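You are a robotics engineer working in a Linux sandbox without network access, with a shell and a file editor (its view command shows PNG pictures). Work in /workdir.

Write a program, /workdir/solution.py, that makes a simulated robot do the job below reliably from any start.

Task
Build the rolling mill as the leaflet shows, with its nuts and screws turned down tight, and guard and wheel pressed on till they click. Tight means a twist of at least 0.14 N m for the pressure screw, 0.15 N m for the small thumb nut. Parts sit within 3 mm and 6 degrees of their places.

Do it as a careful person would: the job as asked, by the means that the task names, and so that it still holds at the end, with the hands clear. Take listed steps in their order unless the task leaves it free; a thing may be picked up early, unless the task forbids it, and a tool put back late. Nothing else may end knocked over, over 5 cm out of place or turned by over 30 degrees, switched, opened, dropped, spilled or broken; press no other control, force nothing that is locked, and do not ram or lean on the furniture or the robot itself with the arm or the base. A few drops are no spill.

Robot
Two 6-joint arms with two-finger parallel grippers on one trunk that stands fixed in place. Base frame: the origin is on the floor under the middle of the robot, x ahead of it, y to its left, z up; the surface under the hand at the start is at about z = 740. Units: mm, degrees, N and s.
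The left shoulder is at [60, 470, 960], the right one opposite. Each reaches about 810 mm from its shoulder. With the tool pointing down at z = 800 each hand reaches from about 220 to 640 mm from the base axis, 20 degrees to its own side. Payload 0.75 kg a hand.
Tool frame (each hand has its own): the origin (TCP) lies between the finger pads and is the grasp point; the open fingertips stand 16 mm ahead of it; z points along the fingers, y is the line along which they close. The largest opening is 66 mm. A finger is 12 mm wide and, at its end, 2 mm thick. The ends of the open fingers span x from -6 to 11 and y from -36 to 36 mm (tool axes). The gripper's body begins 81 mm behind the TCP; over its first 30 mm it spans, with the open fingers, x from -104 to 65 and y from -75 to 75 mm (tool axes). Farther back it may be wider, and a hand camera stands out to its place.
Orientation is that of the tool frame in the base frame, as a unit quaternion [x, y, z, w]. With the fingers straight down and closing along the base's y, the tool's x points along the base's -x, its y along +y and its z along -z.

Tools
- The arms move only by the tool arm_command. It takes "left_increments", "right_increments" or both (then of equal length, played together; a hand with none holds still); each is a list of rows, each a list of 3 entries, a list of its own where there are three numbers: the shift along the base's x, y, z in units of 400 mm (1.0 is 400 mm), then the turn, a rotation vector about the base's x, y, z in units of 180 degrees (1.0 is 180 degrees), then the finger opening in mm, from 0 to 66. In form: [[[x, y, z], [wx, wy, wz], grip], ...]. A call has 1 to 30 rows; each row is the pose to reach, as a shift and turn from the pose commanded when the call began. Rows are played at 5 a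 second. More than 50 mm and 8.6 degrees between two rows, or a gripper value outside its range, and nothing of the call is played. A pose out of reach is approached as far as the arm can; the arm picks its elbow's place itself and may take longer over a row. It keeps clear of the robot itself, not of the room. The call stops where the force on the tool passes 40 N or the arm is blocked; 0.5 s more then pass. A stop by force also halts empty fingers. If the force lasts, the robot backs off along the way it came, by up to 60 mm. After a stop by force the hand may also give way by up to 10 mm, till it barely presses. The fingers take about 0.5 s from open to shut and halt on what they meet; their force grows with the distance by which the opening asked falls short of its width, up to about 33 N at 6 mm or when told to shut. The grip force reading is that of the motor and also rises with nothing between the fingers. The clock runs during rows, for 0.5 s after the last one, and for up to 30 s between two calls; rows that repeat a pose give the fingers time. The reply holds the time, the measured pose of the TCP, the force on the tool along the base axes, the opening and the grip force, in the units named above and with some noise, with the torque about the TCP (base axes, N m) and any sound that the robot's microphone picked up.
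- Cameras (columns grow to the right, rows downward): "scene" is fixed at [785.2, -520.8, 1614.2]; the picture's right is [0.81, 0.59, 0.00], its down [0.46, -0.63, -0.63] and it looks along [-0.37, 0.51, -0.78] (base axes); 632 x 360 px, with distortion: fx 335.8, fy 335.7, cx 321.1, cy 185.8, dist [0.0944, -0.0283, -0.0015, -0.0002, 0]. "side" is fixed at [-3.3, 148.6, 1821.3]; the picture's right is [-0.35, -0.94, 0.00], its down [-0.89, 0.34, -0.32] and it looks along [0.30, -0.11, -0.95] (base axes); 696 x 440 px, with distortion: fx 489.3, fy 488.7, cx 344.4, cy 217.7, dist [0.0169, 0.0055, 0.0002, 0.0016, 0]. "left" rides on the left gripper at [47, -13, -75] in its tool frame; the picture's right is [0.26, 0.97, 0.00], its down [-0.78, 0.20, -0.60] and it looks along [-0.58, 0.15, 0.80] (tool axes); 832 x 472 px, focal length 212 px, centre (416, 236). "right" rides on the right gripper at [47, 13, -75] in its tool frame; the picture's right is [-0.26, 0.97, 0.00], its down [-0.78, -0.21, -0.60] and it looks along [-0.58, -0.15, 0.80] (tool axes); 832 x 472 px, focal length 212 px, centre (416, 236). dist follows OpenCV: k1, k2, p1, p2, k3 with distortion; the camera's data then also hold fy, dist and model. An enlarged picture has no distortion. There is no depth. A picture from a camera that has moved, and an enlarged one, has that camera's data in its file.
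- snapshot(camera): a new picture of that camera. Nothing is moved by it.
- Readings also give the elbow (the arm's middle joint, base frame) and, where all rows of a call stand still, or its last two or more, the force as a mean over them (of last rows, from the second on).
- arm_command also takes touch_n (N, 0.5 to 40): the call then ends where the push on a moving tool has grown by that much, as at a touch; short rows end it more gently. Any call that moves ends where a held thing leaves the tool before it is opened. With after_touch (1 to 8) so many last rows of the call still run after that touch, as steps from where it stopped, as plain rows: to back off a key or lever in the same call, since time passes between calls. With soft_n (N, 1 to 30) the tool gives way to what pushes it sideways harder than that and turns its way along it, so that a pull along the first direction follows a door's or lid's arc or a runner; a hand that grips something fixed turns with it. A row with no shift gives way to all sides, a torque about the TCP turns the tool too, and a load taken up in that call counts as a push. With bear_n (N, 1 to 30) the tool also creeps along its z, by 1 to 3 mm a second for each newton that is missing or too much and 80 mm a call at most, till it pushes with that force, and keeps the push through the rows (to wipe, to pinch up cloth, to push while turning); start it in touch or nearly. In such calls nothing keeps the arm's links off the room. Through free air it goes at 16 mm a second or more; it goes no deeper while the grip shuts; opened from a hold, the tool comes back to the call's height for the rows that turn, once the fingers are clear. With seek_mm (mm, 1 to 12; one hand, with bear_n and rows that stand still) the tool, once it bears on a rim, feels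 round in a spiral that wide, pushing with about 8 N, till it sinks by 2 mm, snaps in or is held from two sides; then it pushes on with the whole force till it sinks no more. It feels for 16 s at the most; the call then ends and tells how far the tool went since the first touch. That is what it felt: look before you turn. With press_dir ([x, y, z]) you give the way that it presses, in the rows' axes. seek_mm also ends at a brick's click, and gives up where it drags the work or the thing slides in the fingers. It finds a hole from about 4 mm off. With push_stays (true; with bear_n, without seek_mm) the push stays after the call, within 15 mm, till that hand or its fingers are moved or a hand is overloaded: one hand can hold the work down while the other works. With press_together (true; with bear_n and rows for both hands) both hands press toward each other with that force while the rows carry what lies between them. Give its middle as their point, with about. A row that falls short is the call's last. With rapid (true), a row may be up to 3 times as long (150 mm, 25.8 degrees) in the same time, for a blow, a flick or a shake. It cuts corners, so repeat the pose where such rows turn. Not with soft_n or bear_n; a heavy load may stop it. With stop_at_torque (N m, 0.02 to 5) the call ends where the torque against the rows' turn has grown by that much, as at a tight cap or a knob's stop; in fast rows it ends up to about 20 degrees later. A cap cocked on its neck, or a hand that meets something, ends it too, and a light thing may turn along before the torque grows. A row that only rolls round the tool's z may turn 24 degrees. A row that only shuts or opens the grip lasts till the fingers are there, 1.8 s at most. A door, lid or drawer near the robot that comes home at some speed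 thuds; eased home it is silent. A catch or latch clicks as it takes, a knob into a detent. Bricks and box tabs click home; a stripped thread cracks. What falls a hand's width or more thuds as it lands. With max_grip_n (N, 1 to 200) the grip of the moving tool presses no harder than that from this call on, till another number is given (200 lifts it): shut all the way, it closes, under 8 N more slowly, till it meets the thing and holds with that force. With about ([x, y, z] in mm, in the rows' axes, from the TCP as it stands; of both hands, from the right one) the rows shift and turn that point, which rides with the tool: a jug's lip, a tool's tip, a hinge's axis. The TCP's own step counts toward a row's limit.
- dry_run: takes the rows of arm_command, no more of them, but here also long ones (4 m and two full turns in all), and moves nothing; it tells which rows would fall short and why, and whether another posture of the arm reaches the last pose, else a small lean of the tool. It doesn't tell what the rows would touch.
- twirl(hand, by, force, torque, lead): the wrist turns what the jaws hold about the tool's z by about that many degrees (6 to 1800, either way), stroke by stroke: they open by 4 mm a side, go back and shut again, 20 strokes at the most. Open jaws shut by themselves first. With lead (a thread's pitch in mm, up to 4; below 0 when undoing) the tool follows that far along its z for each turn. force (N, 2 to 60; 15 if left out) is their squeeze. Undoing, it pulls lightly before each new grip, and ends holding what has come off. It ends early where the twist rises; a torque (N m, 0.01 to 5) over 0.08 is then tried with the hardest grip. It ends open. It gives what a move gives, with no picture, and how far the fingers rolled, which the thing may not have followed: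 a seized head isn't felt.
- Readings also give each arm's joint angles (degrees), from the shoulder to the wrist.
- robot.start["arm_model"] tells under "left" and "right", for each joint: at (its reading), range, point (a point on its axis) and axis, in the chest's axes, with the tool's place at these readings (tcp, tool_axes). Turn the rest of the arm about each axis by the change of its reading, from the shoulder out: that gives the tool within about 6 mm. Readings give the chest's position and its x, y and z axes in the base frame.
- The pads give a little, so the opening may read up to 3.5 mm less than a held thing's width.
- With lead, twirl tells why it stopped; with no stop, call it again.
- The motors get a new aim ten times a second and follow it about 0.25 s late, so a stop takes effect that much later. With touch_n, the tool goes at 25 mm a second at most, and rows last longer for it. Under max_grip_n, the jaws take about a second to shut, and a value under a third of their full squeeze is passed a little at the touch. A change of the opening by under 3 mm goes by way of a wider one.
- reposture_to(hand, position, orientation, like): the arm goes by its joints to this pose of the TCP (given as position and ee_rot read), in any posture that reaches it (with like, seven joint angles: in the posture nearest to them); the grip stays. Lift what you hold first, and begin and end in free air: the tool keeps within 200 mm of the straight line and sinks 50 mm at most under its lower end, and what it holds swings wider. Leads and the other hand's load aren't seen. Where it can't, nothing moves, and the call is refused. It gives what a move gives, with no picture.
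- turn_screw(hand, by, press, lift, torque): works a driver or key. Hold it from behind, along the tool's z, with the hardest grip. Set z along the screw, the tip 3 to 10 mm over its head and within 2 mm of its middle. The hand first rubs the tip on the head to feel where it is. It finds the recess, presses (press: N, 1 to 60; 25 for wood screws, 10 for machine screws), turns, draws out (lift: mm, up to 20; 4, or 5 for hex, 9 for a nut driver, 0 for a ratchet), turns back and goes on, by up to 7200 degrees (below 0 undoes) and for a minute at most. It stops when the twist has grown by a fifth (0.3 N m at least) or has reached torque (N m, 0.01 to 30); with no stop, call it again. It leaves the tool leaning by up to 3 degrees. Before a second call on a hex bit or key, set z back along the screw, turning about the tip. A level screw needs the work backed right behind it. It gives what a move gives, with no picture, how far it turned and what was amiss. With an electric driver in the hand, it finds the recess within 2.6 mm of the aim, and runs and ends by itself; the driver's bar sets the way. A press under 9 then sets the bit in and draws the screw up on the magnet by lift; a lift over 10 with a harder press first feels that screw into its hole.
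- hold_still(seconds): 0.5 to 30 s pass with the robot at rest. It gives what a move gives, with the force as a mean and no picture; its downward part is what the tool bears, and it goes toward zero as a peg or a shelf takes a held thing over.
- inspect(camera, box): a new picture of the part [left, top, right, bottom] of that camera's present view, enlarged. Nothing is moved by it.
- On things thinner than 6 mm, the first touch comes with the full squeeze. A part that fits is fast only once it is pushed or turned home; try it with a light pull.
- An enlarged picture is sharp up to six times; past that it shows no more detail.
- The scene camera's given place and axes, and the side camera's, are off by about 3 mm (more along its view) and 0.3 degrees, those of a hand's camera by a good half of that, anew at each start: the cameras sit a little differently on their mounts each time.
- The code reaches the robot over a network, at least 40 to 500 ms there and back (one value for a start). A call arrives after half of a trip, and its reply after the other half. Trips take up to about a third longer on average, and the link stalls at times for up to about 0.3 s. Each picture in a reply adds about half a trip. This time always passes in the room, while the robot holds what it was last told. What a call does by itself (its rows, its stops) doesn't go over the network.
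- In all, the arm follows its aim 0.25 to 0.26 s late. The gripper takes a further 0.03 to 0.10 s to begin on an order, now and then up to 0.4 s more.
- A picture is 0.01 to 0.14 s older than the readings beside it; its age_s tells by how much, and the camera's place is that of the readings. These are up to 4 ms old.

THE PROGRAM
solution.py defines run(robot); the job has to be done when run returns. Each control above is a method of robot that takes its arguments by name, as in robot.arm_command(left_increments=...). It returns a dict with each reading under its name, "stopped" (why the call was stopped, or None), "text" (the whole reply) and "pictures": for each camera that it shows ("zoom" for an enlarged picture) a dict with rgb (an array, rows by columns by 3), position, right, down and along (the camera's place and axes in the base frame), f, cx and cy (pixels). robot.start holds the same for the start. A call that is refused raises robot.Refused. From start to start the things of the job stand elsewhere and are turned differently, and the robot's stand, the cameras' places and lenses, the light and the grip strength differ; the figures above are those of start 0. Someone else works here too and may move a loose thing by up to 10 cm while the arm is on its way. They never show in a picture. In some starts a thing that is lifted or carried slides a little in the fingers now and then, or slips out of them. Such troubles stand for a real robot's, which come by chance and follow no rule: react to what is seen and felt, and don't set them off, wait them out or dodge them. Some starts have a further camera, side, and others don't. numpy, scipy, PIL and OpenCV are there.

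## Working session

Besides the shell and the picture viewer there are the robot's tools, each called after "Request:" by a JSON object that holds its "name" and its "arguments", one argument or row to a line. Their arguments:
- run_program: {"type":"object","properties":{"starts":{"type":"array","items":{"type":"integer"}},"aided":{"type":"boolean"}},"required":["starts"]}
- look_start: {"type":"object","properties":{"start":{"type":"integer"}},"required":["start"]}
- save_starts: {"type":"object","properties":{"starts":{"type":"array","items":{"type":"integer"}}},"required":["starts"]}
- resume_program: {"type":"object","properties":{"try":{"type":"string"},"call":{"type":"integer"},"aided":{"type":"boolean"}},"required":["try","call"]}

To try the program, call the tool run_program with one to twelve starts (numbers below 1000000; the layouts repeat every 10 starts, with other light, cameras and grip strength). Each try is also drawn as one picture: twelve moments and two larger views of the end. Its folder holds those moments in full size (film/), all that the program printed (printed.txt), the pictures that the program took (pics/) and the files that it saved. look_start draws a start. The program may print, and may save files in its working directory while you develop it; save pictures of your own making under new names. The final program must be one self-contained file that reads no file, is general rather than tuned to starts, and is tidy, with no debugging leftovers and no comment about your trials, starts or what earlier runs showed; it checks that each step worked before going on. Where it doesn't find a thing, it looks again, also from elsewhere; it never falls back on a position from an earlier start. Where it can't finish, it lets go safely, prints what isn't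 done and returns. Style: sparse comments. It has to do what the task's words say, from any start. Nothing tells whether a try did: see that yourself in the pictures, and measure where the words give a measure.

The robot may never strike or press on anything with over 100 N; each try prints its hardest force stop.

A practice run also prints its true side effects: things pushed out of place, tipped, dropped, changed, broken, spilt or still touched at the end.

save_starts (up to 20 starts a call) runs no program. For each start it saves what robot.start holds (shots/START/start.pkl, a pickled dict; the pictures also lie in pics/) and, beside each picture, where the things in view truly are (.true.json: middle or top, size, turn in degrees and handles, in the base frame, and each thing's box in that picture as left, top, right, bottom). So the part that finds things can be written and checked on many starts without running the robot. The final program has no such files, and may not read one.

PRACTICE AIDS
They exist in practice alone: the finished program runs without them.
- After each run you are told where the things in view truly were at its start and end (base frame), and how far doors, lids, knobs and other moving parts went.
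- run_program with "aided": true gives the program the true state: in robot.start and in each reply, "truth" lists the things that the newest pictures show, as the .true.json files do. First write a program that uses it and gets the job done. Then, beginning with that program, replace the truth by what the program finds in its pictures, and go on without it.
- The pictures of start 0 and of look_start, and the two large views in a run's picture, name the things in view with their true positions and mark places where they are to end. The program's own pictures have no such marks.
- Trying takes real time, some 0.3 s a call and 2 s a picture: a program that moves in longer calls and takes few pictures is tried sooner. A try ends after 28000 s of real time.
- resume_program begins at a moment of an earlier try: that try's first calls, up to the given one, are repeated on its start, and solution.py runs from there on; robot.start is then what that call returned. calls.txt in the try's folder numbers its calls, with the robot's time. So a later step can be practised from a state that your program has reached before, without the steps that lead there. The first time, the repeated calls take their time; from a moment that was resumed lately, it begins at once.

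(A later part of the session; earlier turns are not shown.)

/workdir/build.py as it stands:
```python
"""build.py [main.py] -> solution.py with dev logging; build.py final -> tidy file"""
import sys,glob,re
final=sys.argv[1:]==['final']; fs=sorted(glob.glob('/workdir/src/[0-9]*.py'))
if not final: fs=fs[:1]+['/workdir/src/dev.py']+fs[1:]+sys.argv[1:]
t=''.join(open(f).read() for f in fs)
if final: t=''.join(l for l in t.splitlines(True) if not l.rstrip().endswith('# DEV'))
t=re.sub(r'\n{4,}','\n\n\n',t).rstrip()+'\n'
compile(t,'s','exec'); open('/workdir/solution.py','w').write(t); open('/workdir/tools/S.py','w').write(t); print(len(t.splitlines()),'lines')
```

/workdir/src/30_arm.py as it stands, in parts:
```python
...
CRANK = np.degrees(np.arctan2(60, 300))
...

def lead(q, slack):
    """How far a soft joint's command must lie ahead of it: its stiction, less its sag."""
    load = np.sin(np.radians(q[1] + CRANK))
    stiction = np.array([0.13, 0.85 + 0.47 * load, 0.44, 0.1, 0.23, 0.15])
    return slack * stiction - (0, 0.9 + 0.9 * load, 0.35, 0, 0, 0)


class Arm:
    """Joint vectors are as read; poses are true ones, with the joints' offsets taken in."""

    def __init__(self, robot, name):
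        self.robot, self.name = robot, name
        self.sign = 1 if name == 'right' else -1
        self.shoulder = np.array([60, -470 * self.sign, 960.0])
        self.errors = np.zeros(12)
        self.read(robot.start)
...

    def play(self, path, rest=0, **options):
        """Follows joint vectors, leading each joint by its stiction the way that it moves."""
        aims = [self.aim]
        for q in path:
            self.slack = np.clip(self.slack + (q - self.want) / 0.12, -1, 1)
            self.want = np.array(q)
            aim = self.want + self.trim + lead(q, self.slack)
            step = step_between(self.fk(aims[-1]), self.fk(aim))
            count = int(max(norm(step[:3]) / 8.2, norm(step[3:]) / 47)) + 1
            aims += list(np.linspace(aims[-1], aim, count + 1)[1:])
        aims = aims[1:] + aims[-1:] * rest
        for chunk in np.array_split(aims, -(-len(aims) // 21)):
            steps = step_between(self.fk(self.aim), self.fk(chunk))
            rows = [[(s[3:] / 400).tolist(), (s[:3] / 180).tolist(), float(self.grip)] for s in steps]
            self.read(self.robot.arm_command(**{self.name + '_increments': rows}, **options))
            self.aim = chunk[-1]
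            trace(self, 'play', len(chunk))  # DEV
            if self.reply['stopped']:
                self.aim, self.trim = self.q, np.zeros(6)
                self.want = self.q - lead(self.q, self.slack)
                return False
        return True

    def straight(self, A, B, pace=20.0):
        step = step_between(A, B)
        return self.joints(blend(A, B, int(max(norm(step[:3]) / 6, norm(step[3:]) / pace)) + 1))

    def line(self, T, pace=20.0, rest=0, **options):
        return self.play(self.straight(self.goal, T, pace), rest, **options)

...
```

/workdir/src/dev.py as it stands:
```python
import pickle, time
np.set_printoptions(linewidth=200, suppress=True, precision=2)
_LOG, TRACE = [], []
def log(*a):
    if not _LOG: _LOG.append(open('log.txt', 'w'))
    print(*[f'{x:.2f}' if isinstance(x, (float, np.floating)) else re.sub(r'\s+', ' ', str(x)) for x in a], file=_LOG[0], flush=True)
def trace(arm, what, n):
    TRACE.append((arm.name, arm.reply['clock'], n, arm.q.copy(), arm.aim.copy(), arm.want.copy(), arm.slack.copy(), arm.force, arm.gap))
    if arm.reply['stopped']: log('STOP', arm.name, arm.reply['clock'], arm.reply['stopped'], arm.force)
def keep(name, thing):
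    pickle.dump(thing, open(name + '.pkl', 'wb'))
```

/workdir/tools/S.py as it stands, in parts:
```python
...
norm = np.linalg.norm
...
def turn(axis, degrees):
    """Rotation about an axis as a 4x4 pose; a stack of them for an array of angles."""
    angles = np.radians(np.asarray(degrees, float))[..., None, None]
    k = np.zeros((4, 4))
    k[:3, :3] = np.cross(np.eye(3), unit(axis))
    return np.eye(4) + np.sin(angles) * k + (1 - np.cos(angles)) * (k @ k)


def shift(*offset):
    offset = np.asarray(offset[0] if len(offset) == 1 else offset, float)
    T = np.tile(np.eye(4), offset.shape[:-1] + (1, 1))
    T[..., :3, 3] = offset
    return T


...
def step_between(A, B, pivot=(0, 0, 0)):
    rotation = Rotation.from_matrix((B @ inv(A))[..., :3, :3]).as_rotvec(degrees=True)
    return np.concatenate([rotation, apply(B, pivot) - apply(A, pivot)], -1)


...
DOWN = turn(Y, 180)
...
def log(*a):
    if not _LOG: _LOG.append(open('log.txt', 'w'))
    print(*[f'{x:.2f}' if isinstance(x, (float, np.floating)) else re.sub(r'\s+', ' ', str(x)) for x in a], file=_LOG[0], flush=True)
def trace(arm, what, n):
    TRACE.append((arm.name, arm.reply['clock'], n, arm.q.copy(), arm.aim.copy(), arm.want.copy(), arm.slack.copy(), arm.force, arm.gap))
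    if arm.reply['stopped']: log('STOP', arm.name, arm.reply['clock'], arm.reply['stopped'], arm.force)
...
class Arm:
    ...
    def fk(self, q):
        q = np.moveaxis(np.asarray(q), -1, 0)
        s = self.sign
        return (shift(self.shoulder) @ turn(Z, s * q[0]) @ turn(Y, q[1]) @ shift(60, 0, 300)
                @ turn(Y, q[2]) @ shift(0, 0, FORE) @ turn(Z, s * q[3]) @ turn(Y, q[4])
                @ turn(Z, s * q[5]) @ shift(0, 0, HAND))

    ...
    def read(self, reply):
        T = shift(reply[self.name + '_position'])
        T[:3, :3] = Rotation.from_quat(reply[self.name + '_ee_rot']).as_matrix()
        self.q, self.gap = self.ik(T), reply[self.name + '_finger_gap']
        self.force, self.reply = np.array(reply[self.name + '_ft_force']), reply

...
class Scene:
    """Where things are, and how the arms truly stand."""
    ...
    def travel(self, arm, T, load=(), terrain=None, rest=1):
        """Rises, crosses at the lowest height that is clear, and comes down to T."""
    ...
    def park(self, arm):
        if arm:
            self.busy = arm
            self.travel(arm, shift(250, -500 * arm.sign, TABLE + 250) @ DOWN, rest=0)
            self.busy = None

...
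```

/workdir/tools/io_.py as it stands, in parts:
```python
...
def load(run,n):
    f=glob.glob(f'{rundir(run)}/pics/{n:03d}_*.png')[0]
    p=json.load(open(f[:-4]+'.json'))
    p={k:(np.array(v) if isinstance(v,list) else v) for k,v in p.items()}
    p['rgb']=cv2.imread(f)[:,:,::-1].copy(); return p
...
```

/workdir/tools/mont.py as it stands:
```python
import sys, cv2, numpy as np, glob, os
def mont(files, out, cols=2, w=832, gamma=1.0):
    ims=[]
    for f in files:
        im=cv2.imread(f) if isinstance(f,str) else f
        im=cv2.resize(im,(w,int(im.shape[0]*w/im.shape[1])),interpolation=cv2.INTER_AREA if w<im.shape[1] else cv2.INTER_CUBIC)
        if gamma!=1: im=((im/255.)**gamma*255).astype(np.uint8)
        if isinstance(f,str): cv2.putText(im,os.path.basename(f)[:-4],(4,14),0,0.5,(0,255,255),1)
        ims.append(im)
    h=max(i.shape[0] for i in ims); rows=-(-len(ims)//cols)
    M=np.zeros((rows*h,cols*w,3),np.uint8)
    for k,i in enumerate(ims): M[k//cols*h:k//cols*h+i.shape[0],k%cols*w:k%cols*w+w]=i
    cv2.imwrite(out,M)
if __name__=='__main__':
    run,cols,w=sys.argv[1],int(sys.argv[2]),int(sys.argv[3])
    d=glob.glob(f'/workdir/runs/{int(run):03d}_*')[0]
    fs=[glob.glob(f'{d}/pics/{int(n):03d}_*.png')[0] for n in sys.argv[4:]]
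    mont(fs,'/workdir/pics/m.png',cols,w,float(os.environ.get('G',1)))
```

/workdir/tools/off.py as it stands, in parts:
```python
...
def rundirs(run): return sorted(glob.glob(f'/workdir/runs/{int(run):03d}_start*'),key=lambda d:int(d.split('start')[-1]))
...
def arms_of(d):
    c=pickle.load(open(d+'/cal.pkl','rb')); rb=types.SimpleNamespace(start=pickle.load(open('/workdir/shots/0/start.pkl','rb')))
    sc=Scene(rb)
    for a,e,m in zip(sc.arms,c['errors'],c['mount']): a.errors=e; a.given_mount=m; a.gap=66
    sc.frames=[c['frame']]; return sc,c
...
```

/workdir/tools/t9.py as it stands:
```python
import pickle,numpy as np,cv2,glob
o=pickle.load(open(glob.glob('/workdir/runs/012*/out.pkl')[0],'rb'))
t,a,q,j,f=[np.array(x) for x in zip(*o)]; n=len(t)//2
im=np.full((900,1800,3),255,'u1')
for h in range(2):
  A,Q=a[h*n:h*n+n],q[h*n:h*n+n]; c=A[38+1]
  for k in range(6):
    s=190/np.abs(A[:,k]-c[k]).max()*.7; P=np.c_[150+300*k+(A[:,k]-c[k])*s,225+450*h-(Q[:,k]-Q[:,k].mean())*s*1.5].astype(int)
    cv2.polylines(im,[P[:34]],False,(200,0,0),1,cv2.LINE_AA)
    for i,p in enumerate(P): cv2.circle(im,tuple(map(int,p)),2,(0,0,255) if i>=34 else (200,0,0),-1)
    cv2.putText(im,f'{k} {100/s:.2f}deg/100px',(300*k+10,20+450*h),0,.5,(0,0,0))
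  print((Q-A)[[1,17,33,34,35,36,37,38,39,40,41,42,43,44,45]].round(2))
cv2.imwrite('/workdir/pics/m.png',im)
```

Request:
{"name": "run_program", "arguments": {
  "starts": [3]
}}

```text
start 3: the program ran to its end; ended at 129 s after 97 calls; force stops 0; side effects: none; picture: runs/012_start3/film.png
truly, at the start (base frame, mm): mill frame middle [592.0, -21.0, 810.0], turned 90.0 degrees; long roller middle [559.0, 260.0, 773.0], turned 0.0 degrees; short roller middle [622.0, 274.0, 773.0], turned 0.0 degrees; half bearing middle [445.0, 124.0, 748.0], turned -179.0 degrees; double bearing middle [651.0, 162.0, 765.0], turned -168.0 degrees; half bearing middle [493.0, 330.0, 757.0], turned -90.0 degrees; feed table middle [412.0, -12.0, 773.0], turned 62.0 degrees; cheek yoke middle [632.0, -444.0, 749.0], turned 70.0 degrees; half bearing middle [396.0, 246.0, 757.0], turned 87.0 degrees; double bearing middle [348.0, 138.0, 756.0], turned 22.0 degrees; half bearing middle [421.0, 330.0, 757.0], turned -90.0 degrees; feed table middle [547.0, -246.0, 782.0], turned -21.0 degrees; cheek yoke middle [458.0, -383.0, 762.0], turned -24.0 degrees; pressure screw middle [397.0, 75.0, 770.0], turned 87.0 degrees; small thumb nut middle [389.0, -83.0, 747.0], turned -175.0 degrees; small thumb nut middle [465.0, -130.0, 749.0], turned -153.0 degrees
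truly, at the end (base frame, mm): mill frame middle [592.0, -21.0, 810.0], turned 90.0 degrees; long roller middle [559.0, 260.0, 773.0], turned 0.0 degrees; short roller middle [622.0, 274.0, 773.0], turned 0.0 degrees; half bearing middle [445.0, 124.0, 748.0], turned -179.0 degrees; double bearing middle [651.0, 162.0, 765.0], turned -168.0 degrees; half bearing middle [493.0, 330.0, 757.0], turned -90.0 degrees; feed table middle [412.0, -12.0, 773.0], turned 62.0 degrees; cheek yoke middle [632.0, -444.0, 749.0], turned 70.0 degrees; half bearing middle [396.0, 246.0, 757.0], turned 87.0 degrees; double bearing middle [348.0, 138.0, 756.0], turned 22.0 degrees; half bearing middle [421.0, 330.0, 757.0], turned -90.0 degrees; feed table middle [547.0, -246.0, 782.0], turned -21.0 degrees; cheek yoke middle [458.0, -383.0, 762.0], turned -24.0 degrees; pressure screw middle [397.0, 75.0, 770.0], turned 87.0 degrees; small thumb nut middle [389.0, -83.0, 747.0], turned -175.0 degrees; small thumb nut middle [465.0, -130.0, 749.0], turned -153.0 degrees
4194
```

```bash
cd /workdir; python3 tools/t9.py
```

```text
[[ 0.18  3.79 -0.17 -0.4   0.29  0.25]
 [ 0.05  0.36  0.36 -0.5  -0.39 -0.01]
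 [ 0.32  3.    0.07 -0.26  0.12  0.37]
 [ 0.09  0.33  0.14 -0.6  -0.09 -0.04]
 [ 0.12  0.59 -0.03 -0.59  0.33 -0.02]
 [ 0.13  0.59  0.02 -0.59  0.29 -0.01]
 [ 0.14  0.61  0.04 -0.59  0.24  0.  ]
 [ 0.14  0.69 -0.06 -0.53  0.36 -0.  ]
 [ 0.59  2.57  0.86 -0.52  0.16  0.52]
 [ 0.47  2.59  0.58 -0.48  0.26  0.49]
 [ 0.42  2.45  0.65 -0.48  0.07  0.44]
 [ 0.45  2.41  0.57 -0.54  0.1   0.63]
 [ 0.37  2.83  1.1  -0.2   0.14  0.66]
 [ 0.33  2.74  0.86 -0.15  0.06  0.62]
 [ 0.34  2.65  0.88 -0.21  0.03  0.64]]
[[ 0.27  3.15  0.49 -0.71  0.43  0.98]
 [ 0.13  0.61 -0.07 -0.51  0.19  0.74]
 [ 0.12  3.09  0.47 -0.33  0.44  0.45]
 [ 0.29  0.73 -0.2  -0.78  0.05  0.64]
 [ 0.32  0.97 -0.37 -0.69  0.36  0.56]
 [ 0.33  0.99 -0.32 -0.7   0.29  0.58]
 [ 0.4   1.01 -0.29 -0.95  0.28  0.9 ]
 [ 0.39  1.   -0.17 -0.95  0.17  0.9 ]
 [ 0.52  2.92  0.7  -0.5   0.65  0.91]
 [ 0.43  2.83  0.53 -0.32  0.74  0.67]
 [ 0.47  2.7   0.54 -0.62  0.52  0.94]
 [ 0.45  2.63  0.4  -0.68  0.63  0.95]
 [ 0.48  2.73  1.07 -1.04  0.49  1.16]
 [ 0.46  2.69  0.88 -1.21  0.48  1.31]
 [ 0.43  2.58  0.89 -1.1   0.45  1.2 ]]
```

View /workdir/pics/m.png

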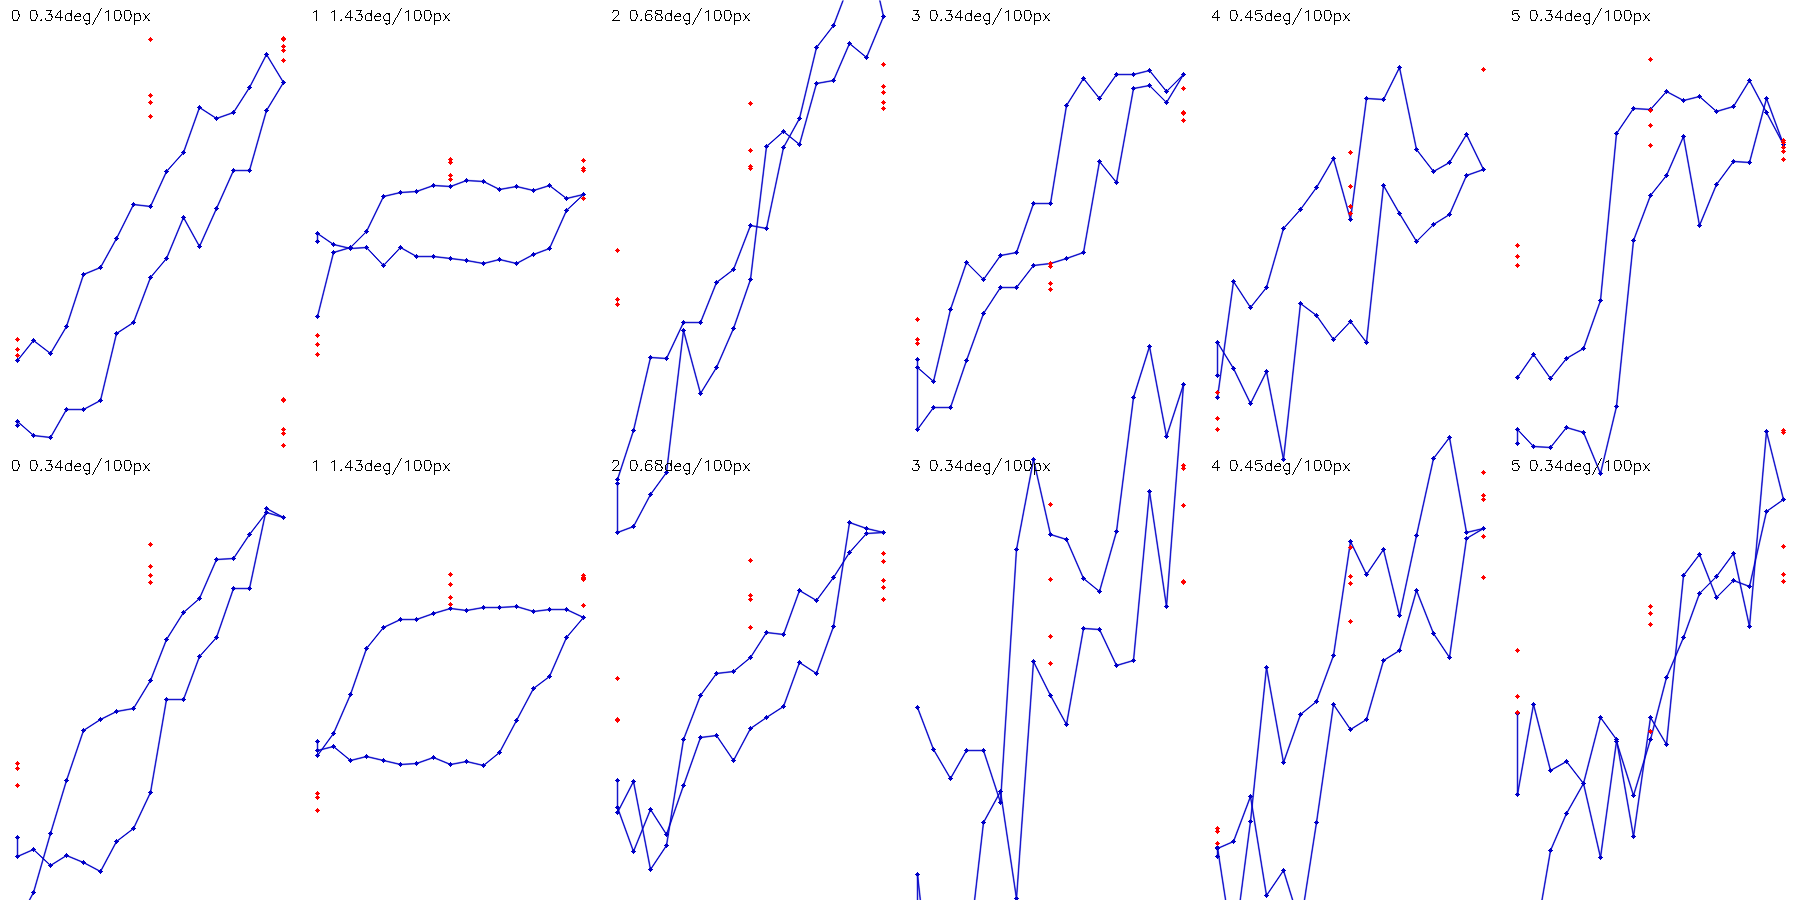

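```bash
cd /workdir && cat > tools/t9.py <<'EOF'
from off import *
o=pickle.load(open(glob.glob('/workdir/runs/012*/out.pkl')[0],'rb'))
t,a,q,j,f=[np.array(x) for x in zip(*o)]; n=len(t)//2
j=j[:,[0,1,3,4,5,6]]
print((q-j).mean(0),(q-j).std(0))
sc,c=arms_of(rundirs(9)[0]); R=sc.arms[1]
d=step_between(R.fk(q),R.fk(j)); print(d.mean(0),d.std(0))
for i in range(n,2*n): print(i-n,(a[i]-a[n+39]).round(2),(j[i]-j[n]).round(1),(q[i]-q[n]).round(2), (R.fk(q[i])-R.fk(q[n]))[:3,3].round(1))
EOF
python3 tools/t9.py
```

```text
[-0.   -0.14  0.15  0.   -0.05  0.04] [0.04 0.05 0.07 0.09 0.08 0.1 ]
[-0.04  0.01  0.04  0.23  0.35 -0.49] [0.06 0.06 0.06 0.3  0.24 0.36]
0 [-0.45 -1.9  -0.9  -0.45 -0.6  -0.45] [0. 0. 0. 0. 0. 0.] [0. 0. 0. 0. 0. 0.] [0. 0. 0.]
1 [-0.45 -1.9  -0.9  -0.45 -0.6  -0.45] [ 0.   0.  -0.2  0.   0.1  0. ] [-0.04 -0.08 -0.12  0.14  0.02 -0.18] [0.4 0.3 1.7]
2 [-0.39 -1.66 -0.79 -0.39 -0.52 -0.39] [-0.1  0.  -0.3 -0.1 -0.1  0. ] [-0.03 -0.05 -0.32 -0.18  0.05  0.02] [1.3 0.6 2.7]
3 [-0.34 -1.43 -0.67 -0.34 -0.45 -0.34] [-0.1 -0.1 -0.3 -0.1  0.3  0. ] [-0.06 -0.18 -0.13  0.01  0.18 -0.13] [ 0.6 -0.3  2.5]
4 [-0.28 -1.19 -0.56 -0.28 -0.38 -0.28] [-0.1 -0.1 -0.3 -0.1  0.   0. ] [-0.04 -0.14 -0.24 -0.07 -0.12 -0.11] [1.3 0.8 3.5]
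5 [-0.23 -0.95 -0.45 -0.22 -0.3  -0.22] [ 0.  -0.1 -0.1  0.2 -0.1  0. ] [-0.06 -0.18 -0.02  0.26 -0.04 -0.16] [0.2 0.2 2.2]
6 [-0.17 -0.71 -0.34 -0.17 -0.23 -0.17] [ 0.  -0.1  0.1  0.  -0.1  0. ] [-0.08 -0.22  0.19  0.33 -0.21 -0.32] [-0.  -0.2  1.4]
7 [-0.11 -0.48 -0.22 -0.11 -0.15 -0.11] [ 0.  -0.1  0.1  0.   0.2  0. ] [-0.01 -0.21  0.2   0.09  0.1  -0.06] [-0.7 -0.8  0.6]
8 [-0.06 -0.24 -0.11 -0.06 -0.08 -0.06] [ 0.1 -0.1  0.1  0.4  0.5  0.1] [ 0.02 -0.15  0.09  0.62  0.46 -0.18] [-2.2 -0.4  0. ]
9 [0. 0. 0. 0. 0. 0.] [ 0.1 -0.1  0.1  0.4  0.5  0.1] [ 0.1  -0.22  0.24  0.55  0.38 -0.06] [-3.  -0.3 -0.1]
10 [0.06 0.24 0.11 0.06 0.08 0.06] [ 0.3 -0.1  0.2  0.4  0.5  0.3] [ 0.31 -0.18  0.28  0.48  0.41  0.08] [-4.9  0.7 -0.9]
11 [0.11 0.48 0.22 0.11 0.15 0.11] [ 0.3 -0.1  0.3  0.6  0.6  0.3] [ 0.31 -0.22  0.33  0.7   0.59  0.17] [-5.7  0.4 -1.2]
12 [0.17 0.71 0.34 0.17 0.23 0.17] [ 0.4 -0.1  0.5  0.6  0.6  0.4] [ 0.41 -0.11  0.53  0.7   0.62  0.27] [-7.1  0.2 -3.9]
13 [0.23 0.95 0.45 0.22 0.3  0.22] [0.4 0.2 0.6 0.6 0.6 0.4] [0.45 0.2  0.48 0.62 0.8  0.31] [-7.6  0.  -7.2]
14 [0.28 1.19 0.56 0.28 0.38 0.28] [0.6 0.6 0.7 0.5 0.7 0.5] [0.56 0.51 0.7  0.63 0.67 0.36] [ -9.    0.1 -11.7]
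15 [0.34 1.43 0.67 0.34 0.45 0.34] [0.6 0.7 1.1 0.8 0.7 0.5] [0.56 0.63 1.16 1.01 0.6  0.2 ] [-10.8  -1.  -16.1]
16 [0.39 1.66 0.79 0.39 0.52 0.39] [0.7 1.  1.1 0.7 1.  0.7] [0.74 0.99 1.14 0.75 0.96 0.64] [-12.6  -1.2 -20.5]
17 [0.45 1.9  0.9  0.45 0.6  0.45] [0.7 1.2 1.1 1.1 1.  0.7] [0.72 1.19 1.12 1.25 0.99 0.48] [-13.4  -0.8 -22.5]
18 [0.39 1.66 0.79 0.39 0.52 0.39] [0.7 1.3 1.1 1.  0.9 0.6] [0.73 1.26 1.11 1.13 0.98 0.46] [-13.3  -0.9 -23.3]
19 [0.34 1.43 0.67 0.34 0.45 0.34] [0.7 1.3 1.  1.  1.2 0.6] [0.68 1.26 1.03 1.33 1.26 0.29] [-13.5  -1.3 -23.2]
20 [0.28 1.19 0.56 0.28 0.38 0.28] [0.7 1.3 0.9 1.  1.2 0.5] [0.63 1.24 0.91 1.22 1.2  0.3 ] [-12.4  -1.2 -22.1]
21 [0.23 0.95 0.45 0.22 0.3  0.22] [0.7 1.3 0.8 0.7 0.9 0.5] [0.63 1.29 0.81 0.92 0.97 0.26] [-11.2  -0.7 -21.5]
22 [0.17 0.71 0.34 0.17 0.23 0.17] [0.5 1.3 0.8 0.8 0.7 0.3] [0.54 1.28 0.86 0.78 0.73 0.36] [ -9.9  -1.  -21.2]
23 [0.11 0.48 0.22 0.11 0.15 0.11] [0.5 1.3 0.6 0.8 0.9 0.3] [0.51 1.28 0.66 0.81 0.93 0.31] [ -9.5  -0.9 -20.2]
24 [0.06 0.24 0.11 0.06 0.08 0.06] [0.5 1.3 0.6 0.6 0.9 0.3] [ 0.45  1.25  0.67  0.9   0.85 -0.07] [ -9.   -1.  -19.8]
25 [0. 0. 0. 0. 0. 0.] [0.3 1.3 0.5 0.9 0.9 0.1] [ 0.35  1.27  0.55  0.91  0.95 -0.01] [ -8.1  -1.4 -19.5]
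26 [-0.06 -0.24 -0.11 -0.06 -0.08 -0.06] [0.3 1.3 0.4 0.8 0.6 0.1] [ 0.29  1.23  0.49  1.08  0.61 -0.28] [ -7.1  -0.5 -17.9]
27 [-0.11 -0.48 -0.22 -0.11 -0.15 -0.11] [0.3 1.2 0.4 0.8 0.5 0. ] [ 0.29  1.17  0.48  0.88  0.47 -0.06] [ -6.4  -0.4 -16.9]
28 [-0.17 -0.71 -0.34 -0.17 -0.23 -0.17] [0.2 1.2 0.4 0.4 0.4 0. ] [ 0.27  1.16  0.38  0.31  0.43 -0.01] [ -4.9  -0.8 -16.1]
29 [-0.23 -0.95 -0.45 -0.22 -0.3  -0.22] [0.2 1.1 0.2 0.3 0.2 0. ] [ 0.24  1.09  0.18  0.42  0.28 -0.16] [ -4.1   0.3 -13.6]
30 [-0.28 -1.19 -0.56 -0.28 -0.38 -0.28] [ 0.1  0.9 -0.2  0.3  0.4 -0.1] [ 0.13  0.89 -0.29  0.42  0.57 -0.23] [-2.3  0.7 -8.7]
31 [-0.34 -1.43 -0.67 -0.34 -0.45 -0.34] [ 0.   0.4 -0.3  0.3  0.  -0.1] [ 0.01  0.46 -0.4   0.36  0.11 -0.31] [ 0.   1.5 -2.3]
32 [-0.39 -1.66 -0.79 -0.39 -0.52 -0.39] [-0.1  0.2 -0.1  0.3 -0.2 -0.3] [-0.12  0.08 -0.01  0.42 -0.29 -0.53] [ 0.8  0.4 -0.2]
33 [-0.45 -1.9  -0.9  -0.45 -0.6  -0.45] [-0.1 -0.1 -0.1  0.3  0.  -0.3] [-0.19 -0.13 -0.14  0.52  0.03 -0.71] [ 1.1 -0.1  2.4]
34 [0.45 1.9  0.9  0.45 0.6  0.45] [0.9 1.4 0.9 0.9 0.8 0.6] [0.88 1.3  0.99 0.98 0.84 0.38] [-13.8   0.6 -22.6]
35 [0.45 1.9  0.9  0.45 0.6  0.45] [0.9 1.5 0.9 0.8 0.9 0.6] [0.91 1.54 0.82 1.07 1.16 0.3 ] [-14.4   0.6 -24.6]
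36 [0.45 1.9  0.9  0.45 0.6  0.45] [1.  1.6 0.9 0.8 0.9 0.6] [0.92 1.56 0.87 1.06 1.09 0.31] [-14.5   0.6 -25. ]
37 [0.45 1.9  0.9  0.45 0.6  0.45] [1.  1.6 0.9 0.8 1.  0.6] [0.99 1.58 0.9  0.8  1.07 0.64] [-14.7   0.6 -25.4]
38 [0.45 1.9  0.9  0.45 0.6  0.45] [1.  1.6 1.  0.8 1.  0.6] [0.98 1.57 1.02 0.8  0.96 0.64] [-14.8   0.4 -25.9]
39 [0. 0. 0. 0. 0. 0.] [0.7 1.6 0.9 0.6 0.9 0.4] [0.66 1.59 0.99 0.81 0.84 0.2 ] [-11.7  -1.2 -25.7]
40 [0. 0. 0. 0. 0. 0.] [0.6 1.5 0.8 0.6 0.8 0.4] [ 0.57  1.5   0.81  0.98  0.93 -0.04] [-10.9  -1.  -23.7]
41 [0. 0. 0. 0. 0. 0.] [0.6 1.5 0.7 0.6 0.8 0.4] [0.61 1.37 0.83 0.68 0.71 0.23] [-10.3  -0.6 -22. ]
42 [0. 0. 0. 0. 0. 0.] [0.6 1.4 0.6 0.6 0.8 0.3] [0.59 1.3  0.69 0.62 0.82 0.24] [ -9.8  -0.5 -20.5]
43 [-0.45 -1.9  -0.9  -0.45 -0.6  -0.45] [ 0.2 -0.5  0.4 -0.3  0.1  0.2] [ 0.17 -0.49  0.46 -0.18  0.09  0.  ] [-2.3 -0.8  1.9]
44 [-0.45 -1.9  -0.9  -0.45 -0.6  -0.45] [ 0.1 -0.5  0.3 -0.2  0.1  0.1] [ 0.16 -0.53  0.27 -0.36  0.07  0.14] [-1.4 -0.4  3.7]
45 [-0.45 -1.9  -0.9  -0.45 -0.6  -0.45] [ 0.1 -0.6  0.2 -0.2  0.   0.1] [ 0.12 -0.65  0.27 -0.25  0.04  0.04] [-1.2 -0.4  5. ]
```

```bash
cd /workdir && cat > mains/m3.py <<'EOF'


def run(robot):
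    sc=Scene(robot); arm=sc.arms[1]; sc.park(sc.arms[0])
    sc.travel(arm,shift(350,-50,930)@turn(Z,55)@DOWN,rest=9)
    log(arm.reply['text']); P0=arm.pose; j0=np.array(arm.reply['right_joint angles'])
    def go(name,rows,**k):
        arm.read(robot.arm_command(right_increments=[[(np.array(r[:3])/400).tolist(),(np.array(r[3:])/180).tolist(),66.] for r in rows],**k))
        log(name,arm.reply['clock'],(np.array(arm.reply['right_joint angles'])-j0)[[0,1,3,4,5,6]].round(1),step_between(P0,arm.pose)[3:].round(1))
    log(robot.dry_run(right_increments=[[[0,0,0.01],[0,0,0],66]]))
    for k in range(3): go('zero',[(0,)*6])
    for k in range(6): go('tiny',[(.01*(-1)**k,0,0,0,0,0)])
    for k in range(6): go('tiny+rest',[(.01*(-1)**k,0,0,0,0,0)]*3)
    for k in range(8): go('x.15',[(.15,0,0,0,0,0)])
    for k in range(8): go('x-.5',[(-.5,0,0,0,0,0)])
    for k in range(6): go('loop',[(0,0,z,0,0,0) for z in (15,30,30,20,10,5,0)])
    for k in range(6): go('loop+rest',[(0,0,z,0,0,0) for z in (15,30,30,20,10,5,2,0,0,0)])
    for k in range(4): go('shake',[(a,a*.7*(-1)**(i//2),z,0,0,0) for i,(a,z) in enumerate(((4,20),(-4,-20),(3,16),(-3,-14),(2,10),(-2,-8),(1,4),(-1,-2),(0,0),(0,0)))])
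    for k in range(4): go('shake x+1',[(1+a,a*.7*(-1)**(i//2),z,0,0,0) for i,(a,z) in enumerate(((4,20),(-4,-20),(3,16),(-3,-14),(2,10),(-2,-8),(1,4),(-1,-2),(0,0),(0,0)))])
EOF
python3 build.py mains/m3.py
```

```text
836 lines
```

Request:
{"name": "run_program", "arguments": {
  "starts": [3]
}}

```text
start 3: the program ran to its end; ended at 95 s after 54 calls; force stops 0; side effects: none; picture: runs/013_start3/film.png
truly, at the start (base frame, mm): mill frame middle [592.0, -21.0, 810.0], turned 90.0 degrees; long roller middle [559.0, 260.0, 773.0], turned 0.0 degrees; short roller middle [622.0, 274.0, 773.0], turned 0.0 degrees; half bearing middle [445.0, 124.0, 748.0], turned -179.0 degrees; double bearing middle [651.0, 162.0, 765.0], turned -168.0 degrees; half bearing middle [493.0, 330.0, 757.0], turned -90.0 degrees; feed table middle [412.0, -12.0, 773.0], turned 62.0 degrees; cheek yoke middle [632.0, -444.0, 749.0], turned 70.0 degrees; half bearing middle [396.0, 246.0, 757.0], turned 87.0 degrees; double bearing middle [348.0, 138.0, 756.0], turned 22.0 degrees; half bearing middle [421.0, 330.0, 757.0], turned -90.0 degrees; feed table middle [547.0, -246.0, 782.0], turned -21.0 degrees; cheek yoke middle [458.0, -383.0, 762.0], turned -24.0 degrees; pressure screw middle [397.0, 75.0, 770.0], turned 87.0 degrees; small thumb nut middle [389.0, -83.0, 747.0], turned -175.0 degrees; small thumb nut middle [465.0, -130.0, 749.0], turned -153.0 degrees
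truly, at the end (base frame, mm): mill frame middle [592.0, -21.0, 810.0], turned 90.0 degrees; long roller middle [559.0, 260.0, 773.0], turned 0.0 degrees; short roller middle [622.0, 274.0, 773.0], turned 0.0 degrees; half bearing middle [445.0, 124.0, 748.0], turned -179.0 degrees; double bearing middle [651.0, 162.0, 765.0], turned -168.0 degrees; half bearing middle [493.0, 330.0, 757.0], turned -90.0 degrees; feed table middle [412.0, -12.0, 773.0], turned 62.0 degrees; cheek yoke middle [632.0, -444.0, 749.0], turned 70.0 degrees; half bearing middle [396.0, 246.0, 757.0], turned 87.0 degrees; double bearing middle [348.0, 138.0, 756.0], turned 22.0 degrees; half bearing middle [421.0, 330.0, 757.0], turned -90.0 degrees; feed table middle [547.0, -246.0, 782.0], turned -21.0 degrees; cheek yoke middle [458.0, -383.0, 762.0], turned -24.0 degrees; pressure screw middle [397.0, 75.0, 770.0], turned 87.0 degrees; small thumb nut middle [389.0, -83.0, 747.0], turned -175.0 degrees; small thumb nut middle [465.0, -130.0, 749.0], turned -153.0 degrees
```

```bash
cd /workdir && cat runs/013*/log.txt
```

```text
clock: 9.1 left_position: [249.9, 499.8, 986.0] left_ee_rot: [0.0, 1.0, 0.004, 0.0] left_ft_force: [8.4, -0.5, 2.3] left_mean force: [9.02, 0.24, 2.39] left_torque: [-0.09, 0.22, 0.07] left_finger_gap: 66.0 left_gripper_force: 0.1 left_joint angles: [-8.4, -30.5, 0.0, 132.6, -0.5, 77.9, -8.3] left_elbow: [-39.8, 455.2, 1249.0] right_position: [348.6, -48.8, 928.5] right_ee_rot: [-0.458, 0.889, -0.003, 0.0] right_ft_force: [-8.3, -12.8, -0.5] right_mean force: [-9.45, -14.28, -1.3] right_torque: [-0.15, 0.23, -0.06] right_finger_gap: 66.0 right_gripper_force: 0.2 right_joint angles: [55.7, 33.5, 0.0, 65.9, -0.3, 80.9, 1.2] right_elbow: [181.0, -292.0, 1176.9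] right joints allow a turn about the tool's z of: [170.0, -170.0] chest position: [0.0, 0.1, 960.1] chest axes: [[1.0, 0.0, 0.0], [0.0, 1.0, 0.0], [0.0, 0.0, 1.0]]
{'stopped': None, 'text': 'every row is in reach', 'every row is in reach': '', 'pictures': {}}
zero 10.30 [ 0. 0.1 -0.1 0. 0. 0. ] [0.1 0.2 0.1]
zero 11.30 [ 0. 0.1 -0.1 -0.1 0. -0.1] [ 0.3 0.3 -0.4]
zero 12.30 [ 0. 0.2 -0.2 -0.1 0. -0.1] [ 0.4 0.5 -0.3]
tiny 13.20 [ 0. 0.2 -0.2 -0.1 0. -0.1] [ 0.3 0.6 -0.3]
tiny 14.20 [ 0.1 0.2 -0.3 -0.1 0. -0.1] [ 0.4 0.8 -0.3]
tiny 15.20 [ 0.1 0.2 -0.3 -0.1 0. -0.1] [ 0.5 1. -0.3]
tiny 16.20 [ 0.1 0.2 -0.4 -0.1 0. -0.1] [ 0.5 1.1 -0.2]
tiny 17.10 [ 0.1 0.2 -0.4 -0.1 -0.1 -0.1] [0.5 1.4 0.1]
tiny 18.10 [ 0.1 0.3 -0.4 -0.1 -0.1 -0.1] [ 0.5 1.5 -0. ]
tiny+rest 19.40 [ 0.1 0.3 -0.4 -0.1 -0.1 -0.1] [ 0.6 1.6 -0. ]
tiny+rest 20.90 [ 0.1 0.3 -0.5 -0.1 -0.1 -0.1] [ 0.6 1.8 -0. ]
tiny+rest 22.30 [ 0.1 0.3 -0.5 -0.1 -0.1 -0.1] [ 0.6 1.9 -0.1]
tiny+rest 23.60 [ 0.1 0.4 -0.5 -0.1 -0.1 -0.1] [ 0.8 1.9 -0.5]
tiny+rest 25.00 [ 0.1 0.4 -0.5 -0.1 -0.1 -0.1] [ 0.9 2. -0.6]
tiny+rest 26.40 [ 0.1 0.4 -0.6 -0.1 -0.1 -0.1] [ 0.9 2. -0.7]
x.15 27.40 [ 0.1 0.4 -0.6 -0.2 -0.1 -0.1] [ 0.9 2.1 -0.8]
x.15 28.40 [ 0.1 0.4 -0.6 -0.2 -0.1 -0.2] [ 0.9 2.1 -0.8]
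x.15 29.30 [ 0.1 0.4 -0.6 -0.2 -0.1 -0.3] [ 1.3 1.9 -0.9]
x.15 30.40 [ 0.1 0.5 -0.6 -0.2 -0.1 -0.3] [ 1.3 2. -1. ]
x.15 31.40 [ 0.1 0.5 -0.6 -0.2 -0.1 -0.3] [ 1.4 2. -1. ]
x.15 32.40 [ 0. 0.5 -0.6 -0.2 -0.1 -0.3] [ 1.4 2. -1.1]
x.15 33.40 [ 0. 0.5 -0.6 -0.2 -0.1 -0.3] [ 1.5 2. -1.2]
x.15 34.30 [ 0. 0.5 -0.6 -0.2 -0.1 -0.4] [ 1.8 1.7 -1.4]
x-.5 35.30 [ 0. 0.5 -0.6 -0.2 -0.1 -0.4] [ 1.8 1.6 -1.3]
x-.5 36.20 [ 0. 0.5 -0.6 -0.2 -0.1 -0.4] [ 1.8 1.6 -1.4]
x-.5 37.20 [ 0. 0.5 -0.6 -0.2 -0.1 -0.4] [ 1.8 1.6 -1.5]
x-.5 38.20 [ 0. 0.5 -0.6 -0.2 -0.1 -0.4] [ 1.7 1.6 -1.6]
x-.5 39.20 [ 0. 0.6 -0.6 -0.2 -0.1 -0.4] [ 1.7 1.7 -1.7]
x-.5 40.30 [ 0.1 0.6 -0.6 -0.2 -0.1 -0.4] [ 1.2 1.9 -1.8]
x-.5 41.30 [ 0.1 0.6 -0.6 -0.2 -0.1 -0.4] [ 0.7 2.1 -2. ]
x-.5 42.30 [ 0.2 0.6 -0.6 -0.2 -0.1 -0.4] [ 0.6 2.3 -2.2]
loop 44.60 [ 0.3 0.6 -0.5 -0.2 -0.2 -0.3] [-0.5 2.9 -2.6]
loop 46.80 [ 0.3 0.6 0.1 -0.1 -0.4 -0.3] [-1.4 1.5 -5.2]
loop 49.00 [ 0.2 0.5 -0.4 -0.1 -0.1 -0.3] [-0.4 2.2 -2.5]
loop 51.20 [ 0.2 0.5 0.3 -0.1 -0.5 -0.3] [-1.4 0.7 -6. ]
loop 53.40 [ 0.2 0.5 0.3 -0.1 -0.5 -0.3] [-1.3 0.9 -5.9]
loop 55.60 [ 0.1 0.5 -0.1 -0.1 -0.3 -0.3] [-0.4 1.3 -4. ]
loop+rest 58.40 [ 0.1 0.5 0. -0.1 -0.4 -0.3] [-0.3 1.5 -4. ]
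loop+rest 61.10 [ 0.1 0.5 -0.7 -0.1 -0.2 -0.4] [ 0.8 3.1 -0.5]
loop+rest 63.90 [ 0.3 0.5 0. -0.1 -0.6 -0.3] [-1.5 2.6 -3.9]
loop+rest 66.60 [ 0.3 0.5 -0.2 -0.1 -0.4 -0.3] [-1.4 2.9 -2.7]
loop+rest 69.40 [ 0.3 0.5 -0.5 -0.1 -0.3 -0.3] [-0.8 3.5 -1.4]
loop+rest 72.20 [ 0.3 0.5 -0.3 -0.1 -0.2 -0.3] [-1. 2.5 -2.4]
shake 75.00 [ 0.3 0.5 0.4 0. -0.8 -0.3] [-1.5 1.5 -5.9]
shake 77.80 [ 0.3 0.5 0.4 0. -0.5 -0.3] [-2.3 0.8 -6.2]
shake 80.50 [ 0.2 0.5 0.4 0. -0.6 -0.3] [-1.9 0.6 -6.4]
shake 83.30 [ 0.2 0.5 0.3 0. -0.6 -0.4] [-1.3 1. -6. ]
shake x+1 86.10 [ 0. 0.5 -0.1 0. -0.5 -0.6] [ 0.9 1.3 -4. ]
shake x+1 88.90 [-0.1 0.5 0. 0. -0.6 -0.7] [ 1.6 0.4 -4.9]
shake x+1 91.70 [-0.1 0.7 -0.8 0. 0. -0.7] [ 2.3 1.6 -2.4]
shake x+1 94.50 [-0.1 0.7 0.3 0. -0.4 -0.7] [ 0.4 -1.1 -8.2]
```

```bash
cd /workdir && python3 - <<'EOF'
t=open('src/30_arm.py').read()
a=t.index("def lead(q, slack):"); b=t.index("class Arm:")
t=t[:a]+'''def stiction(q):
    """How far a soft joint's command must lie ahead of it before it moves."""
    return np.array([0.13, 0.85 + 0.47 * np.sin(np.radians(q[1] + CRANK)), 0.44, 0.12, 0.23, 0.17])


def sag(q):
    return np.array([0, 0.9 + 0.9 * np.sin(np.radians(q[1] + CRANK)), 0.35, 0, 0, 0])


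def lead(q, slack):
    return slack * stiction(q) - sag(q)


'''+t[b:]
a=t.index("    def play(self"); b=t.index("    def straight(")
t=t[:a]+'''    def send(self, aims, **options):
        for chunk in np.array_split(aims, -(-len(aims) // 21)):
            steps = step_between(self.fk(self.aim), self.fk(chunk))
            rows = [[(s[3:] / 400).tolist(), (s[:3] / 180).tolist(), float(self.grip)] for s in steps]
            self.read(self.robot.arm_command(**{self.name + '_increments': rows}, **options))
            self.aim = chunk[-1]
            trace(self, 'play', len(chunk))  # DEV
            if self.reply['stopped']:
                self.aim, self.trim = self.q, np.zeros(6)
                self.want = self.q - lead(self.q, self.slack)
                return False
        return True

    def play(self, path, rest=0, **options):
        """Follows joint vectors, leading each joint by its stiction the way that it moves."""
        aims = [self.aim]
        for q in path:
            self.slack = np.clip(self.slack + (q - self.want) / 0.12, -1, 1)
            self.want = np.array(q)
            aim = self.want + self.trim + lead(q, self.slack)
            step = step_between(self.fk(aims[-1]), self.fk(aim))
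            count = int(max(norm(step[:3]) / 8.2, norm(step[3:]) / 47)) + 1
            aims += list(np.linspace(aims[-1], aim, count + 1)[1:])
        return self.send(aims[1:] + aims[-1:] * rest, **options)

    def take_stock(self):
        """In free air: learns from the joints' lag where their friction holds them."""
        lag = self.aim - self.q + sag(self.q) - self.trim
        self.slack = np.clip(lag / stiction(self.q), -1, 1)
        self.trim = self.trim + lag - self.slack * stiction(self.q)
        self.want = self.q

    def inch(self, change, pace=1.5, rest=1):
        """Moves some joints a little, smoothly, while friction keeps the others where they are."""
        self.take_stock()
        way = np.sign(change) * (np.abs(change) > 0.02)
        self.slack = np.where(way, way * np.maximum(way * self.slack, 0.8), 0.5 * self.slack)
        self.want = self.q + change
        aim = self.want + self.trim + lead(self.q, self.slack)
        ready = aim - change
        count = int(np.abs(change * (9, 9, 6, 3.5, 3.5, 1)).max() / pace) + 1
        takeup = int(np.abs(ready - self.aim).max() / 0.7) + 1
        self.send([*np.linspace(self.aim, ready, takeup + 1)[1:],
                   *np.linspace(ready, aim, count + 1)[1:], *[aim] * rest])

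    def slopes(self, pivot):
        """How the pose, about a point of the tool, changes with each joint."""
        return step_between(self.pose, self.fk(self.q + self.errors[:6] + np.eye(6) * 0.1), pivot).T * 10

'''+t[b:]
open('src/30_arm.py','w').write(t)
EOF
cat > mains/m3.py <<'EOF'


def run(robot):
    sc=Scene(robot); arm=sc.arms[1]; sc.park(sc.arms[0]); rng=np.random.default_rng(2); pv=(0,0,16)
    def miss(T):
        J=arm.slopes(pv); e=step_between(arm.pose,T,pv); dq2=e[5]/J[5,1]
        return J,e-J[:,1]*dq2,dq2
    def fine(T):
        out=[]
        for k in range(5):
            J,e,dq2=miss(T); out.append(e[3:5].round(1))
            if norm(e[3:5])<.3: break
            W=np.array([.3,.3,.6,1,1,1])[:,None]; use=[1,3,4,5]
            x=np.linalg.lstsq(J[:,use]*W,step_between(arm.pose,T,pv)*W[:,0]*[0,0,1,1,1,1]+np.r_[(J[:2,1]*dq2*.3),0,0,0,0],rcond=None)[0] if 0 else None
            A=np.r_[J[2:,use]*[[.5],[1],[1],[1]],np.eye(4)*.03]; x=np.linalg.lstsq(A,np.r_[e[2:]*[.5,1,1,1],np.zeros(4)],rcond=None)[0]
            c=np.zeros(6); c[3:]=x[1:]; arm.inch(c)
        return out
    for p,tilt,pace in (((350,-50,910),0,1.5),((370,-20,910),25,1.5),((350,-80,910),0,.7),((430,20,910),45,1.5),((330,-50,910),0,3)):
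        b=np.degrees(np.arctan2(p[1]-arm.shoulder[1],p[0]-60))
        T=shift(p)@turn(Z,b)@turn(Y,-tilt)@DOWN@turn(Z,rng.uniform(-90,90))
        sc.travel(arm,shift(0,0,30)@T,rest=1); arm.take_stock(); arm.line(shift(0,0,5)@T,5,rest=1)
        log(p,tilt,pace,'trim',arm.trim)
        for k in range(3):
            o=fine(T); J,e,dq2=miss(T); q=arm.q
            arm.inch(np.eye(6)[1]*dq2,pace); log('  ',*o,'down',step_between(T,arm.pose,pv),(arm.q-q))
            arm.inch(np.eye(6)[1]*4/J[5,1]); T=shift(*rng.normal(size=2),0)@T
    log(arm.reply['right_joint angles'])
    for k in range(25): arm.read(robot.arm_command(right_increments=[[[0,0,0],[0,0,.00044],66.]]))
    log(arm.reply['right_joint angles'])
EOF
python3 build.py mains/m3.py
```

```text
878 lines
```

Request:
{"name": "run_program", "arguments": {
  "starts": [3]
}}

```text
start 3: the program ran to its end; ended at 207 s after 125 calls; force stops 0; side effects: none; picture: runs/014_start3/film.png
truly, at the start (base frame, mm): mill frame middle [592.0, -21.0, 810.0], turned 90.0 degrees; long roller middle [559.0, 260.0, 773.0], turned 0.0 degrees; short roller middle [622.0, 274.0, 773.0], turned 0.0 degrees; half bearing middle [445.0, 124.0, 748.0], turned -179.0 degrees; double bearing middle [651.0, 162.0, 765.0], turned -168.0 degrees; half bearing middle [493.0, 330.0, 757.0], turned -90.0 degrees; feed table middle [412.0, -12.0, 773.0], turned 62.0 degrees; cheek yoke middle [632.0, -444.0, 749.0], turned 70.0 degrees; half bearing middle [396.0, 246.0, 757.0], turned 87.0 degrees; double bearing middle [348.0, 138.0, 756.0], turned 22.0 degrees; half bearing middle [421.0, 330.0, 757.0], turned -90.0 degrees; feed table middle [547.0, -246.0, 782.0], turned -21.0 degrees; cheek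 yoke middle [458.0, -383.0, 762.0], turned -24.0 degrees; pressure screw middle [397.0, 75.0, 770.0], turned 87.0 degrees; small thumb nut middle [389.0, -83.0, 747.0], turned -175.0 degrees; small thumb nut middle [465.0, -130.0, 749.0], turned -153.0 degrees
truly, at the end (base frame, mm): mill frame middle [592.0, -21.0, 810.0], turned 90.0 degrees; long roller middle [559.0, 260.0, 773.0], turned 0.0 degrees; short roller middle [622.0, 274.0, 773.0], turned 0.0 degrees; half bearing middle [445.0, 124.0, 748.0], turned -179.0 degrees; double bearing middle [651.0, 162.0, 765.0], turned -168.0 degrees; half bearing middle [493.0, 330.0, 757.0], turned -90.0 degrees; feed table middle [412.0, -12.0, 773.0], turned 62.0 degrees; cheek yoke middle [632.0, -444.0, 749.0], turned 70.0 degrees; half bearing middle [396.0, 246.0, 757.0], turned 87.0 degrees; double bearing middle [348.0, 138.0, 756.0], turned 22.0 degrees; half bearing middle [421.0, 330.0, 757.0], turned -90.0 degrees; feed table middle [547.0, -246.0, 782.0], turned -21.0 degrees; cheek yoke middle [458.0, -383.0, 762.0], turned -24.0 degrees; pressure screw middle [397.0, 75.0, 770.0], turned 87.0 degrees; small thumb nut middle [389.0, -83.0, 747.0], turned -175.0 degrees; small thumb nut middle [465.0, -130.0, 749.0], turned -153.0 degrees
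```

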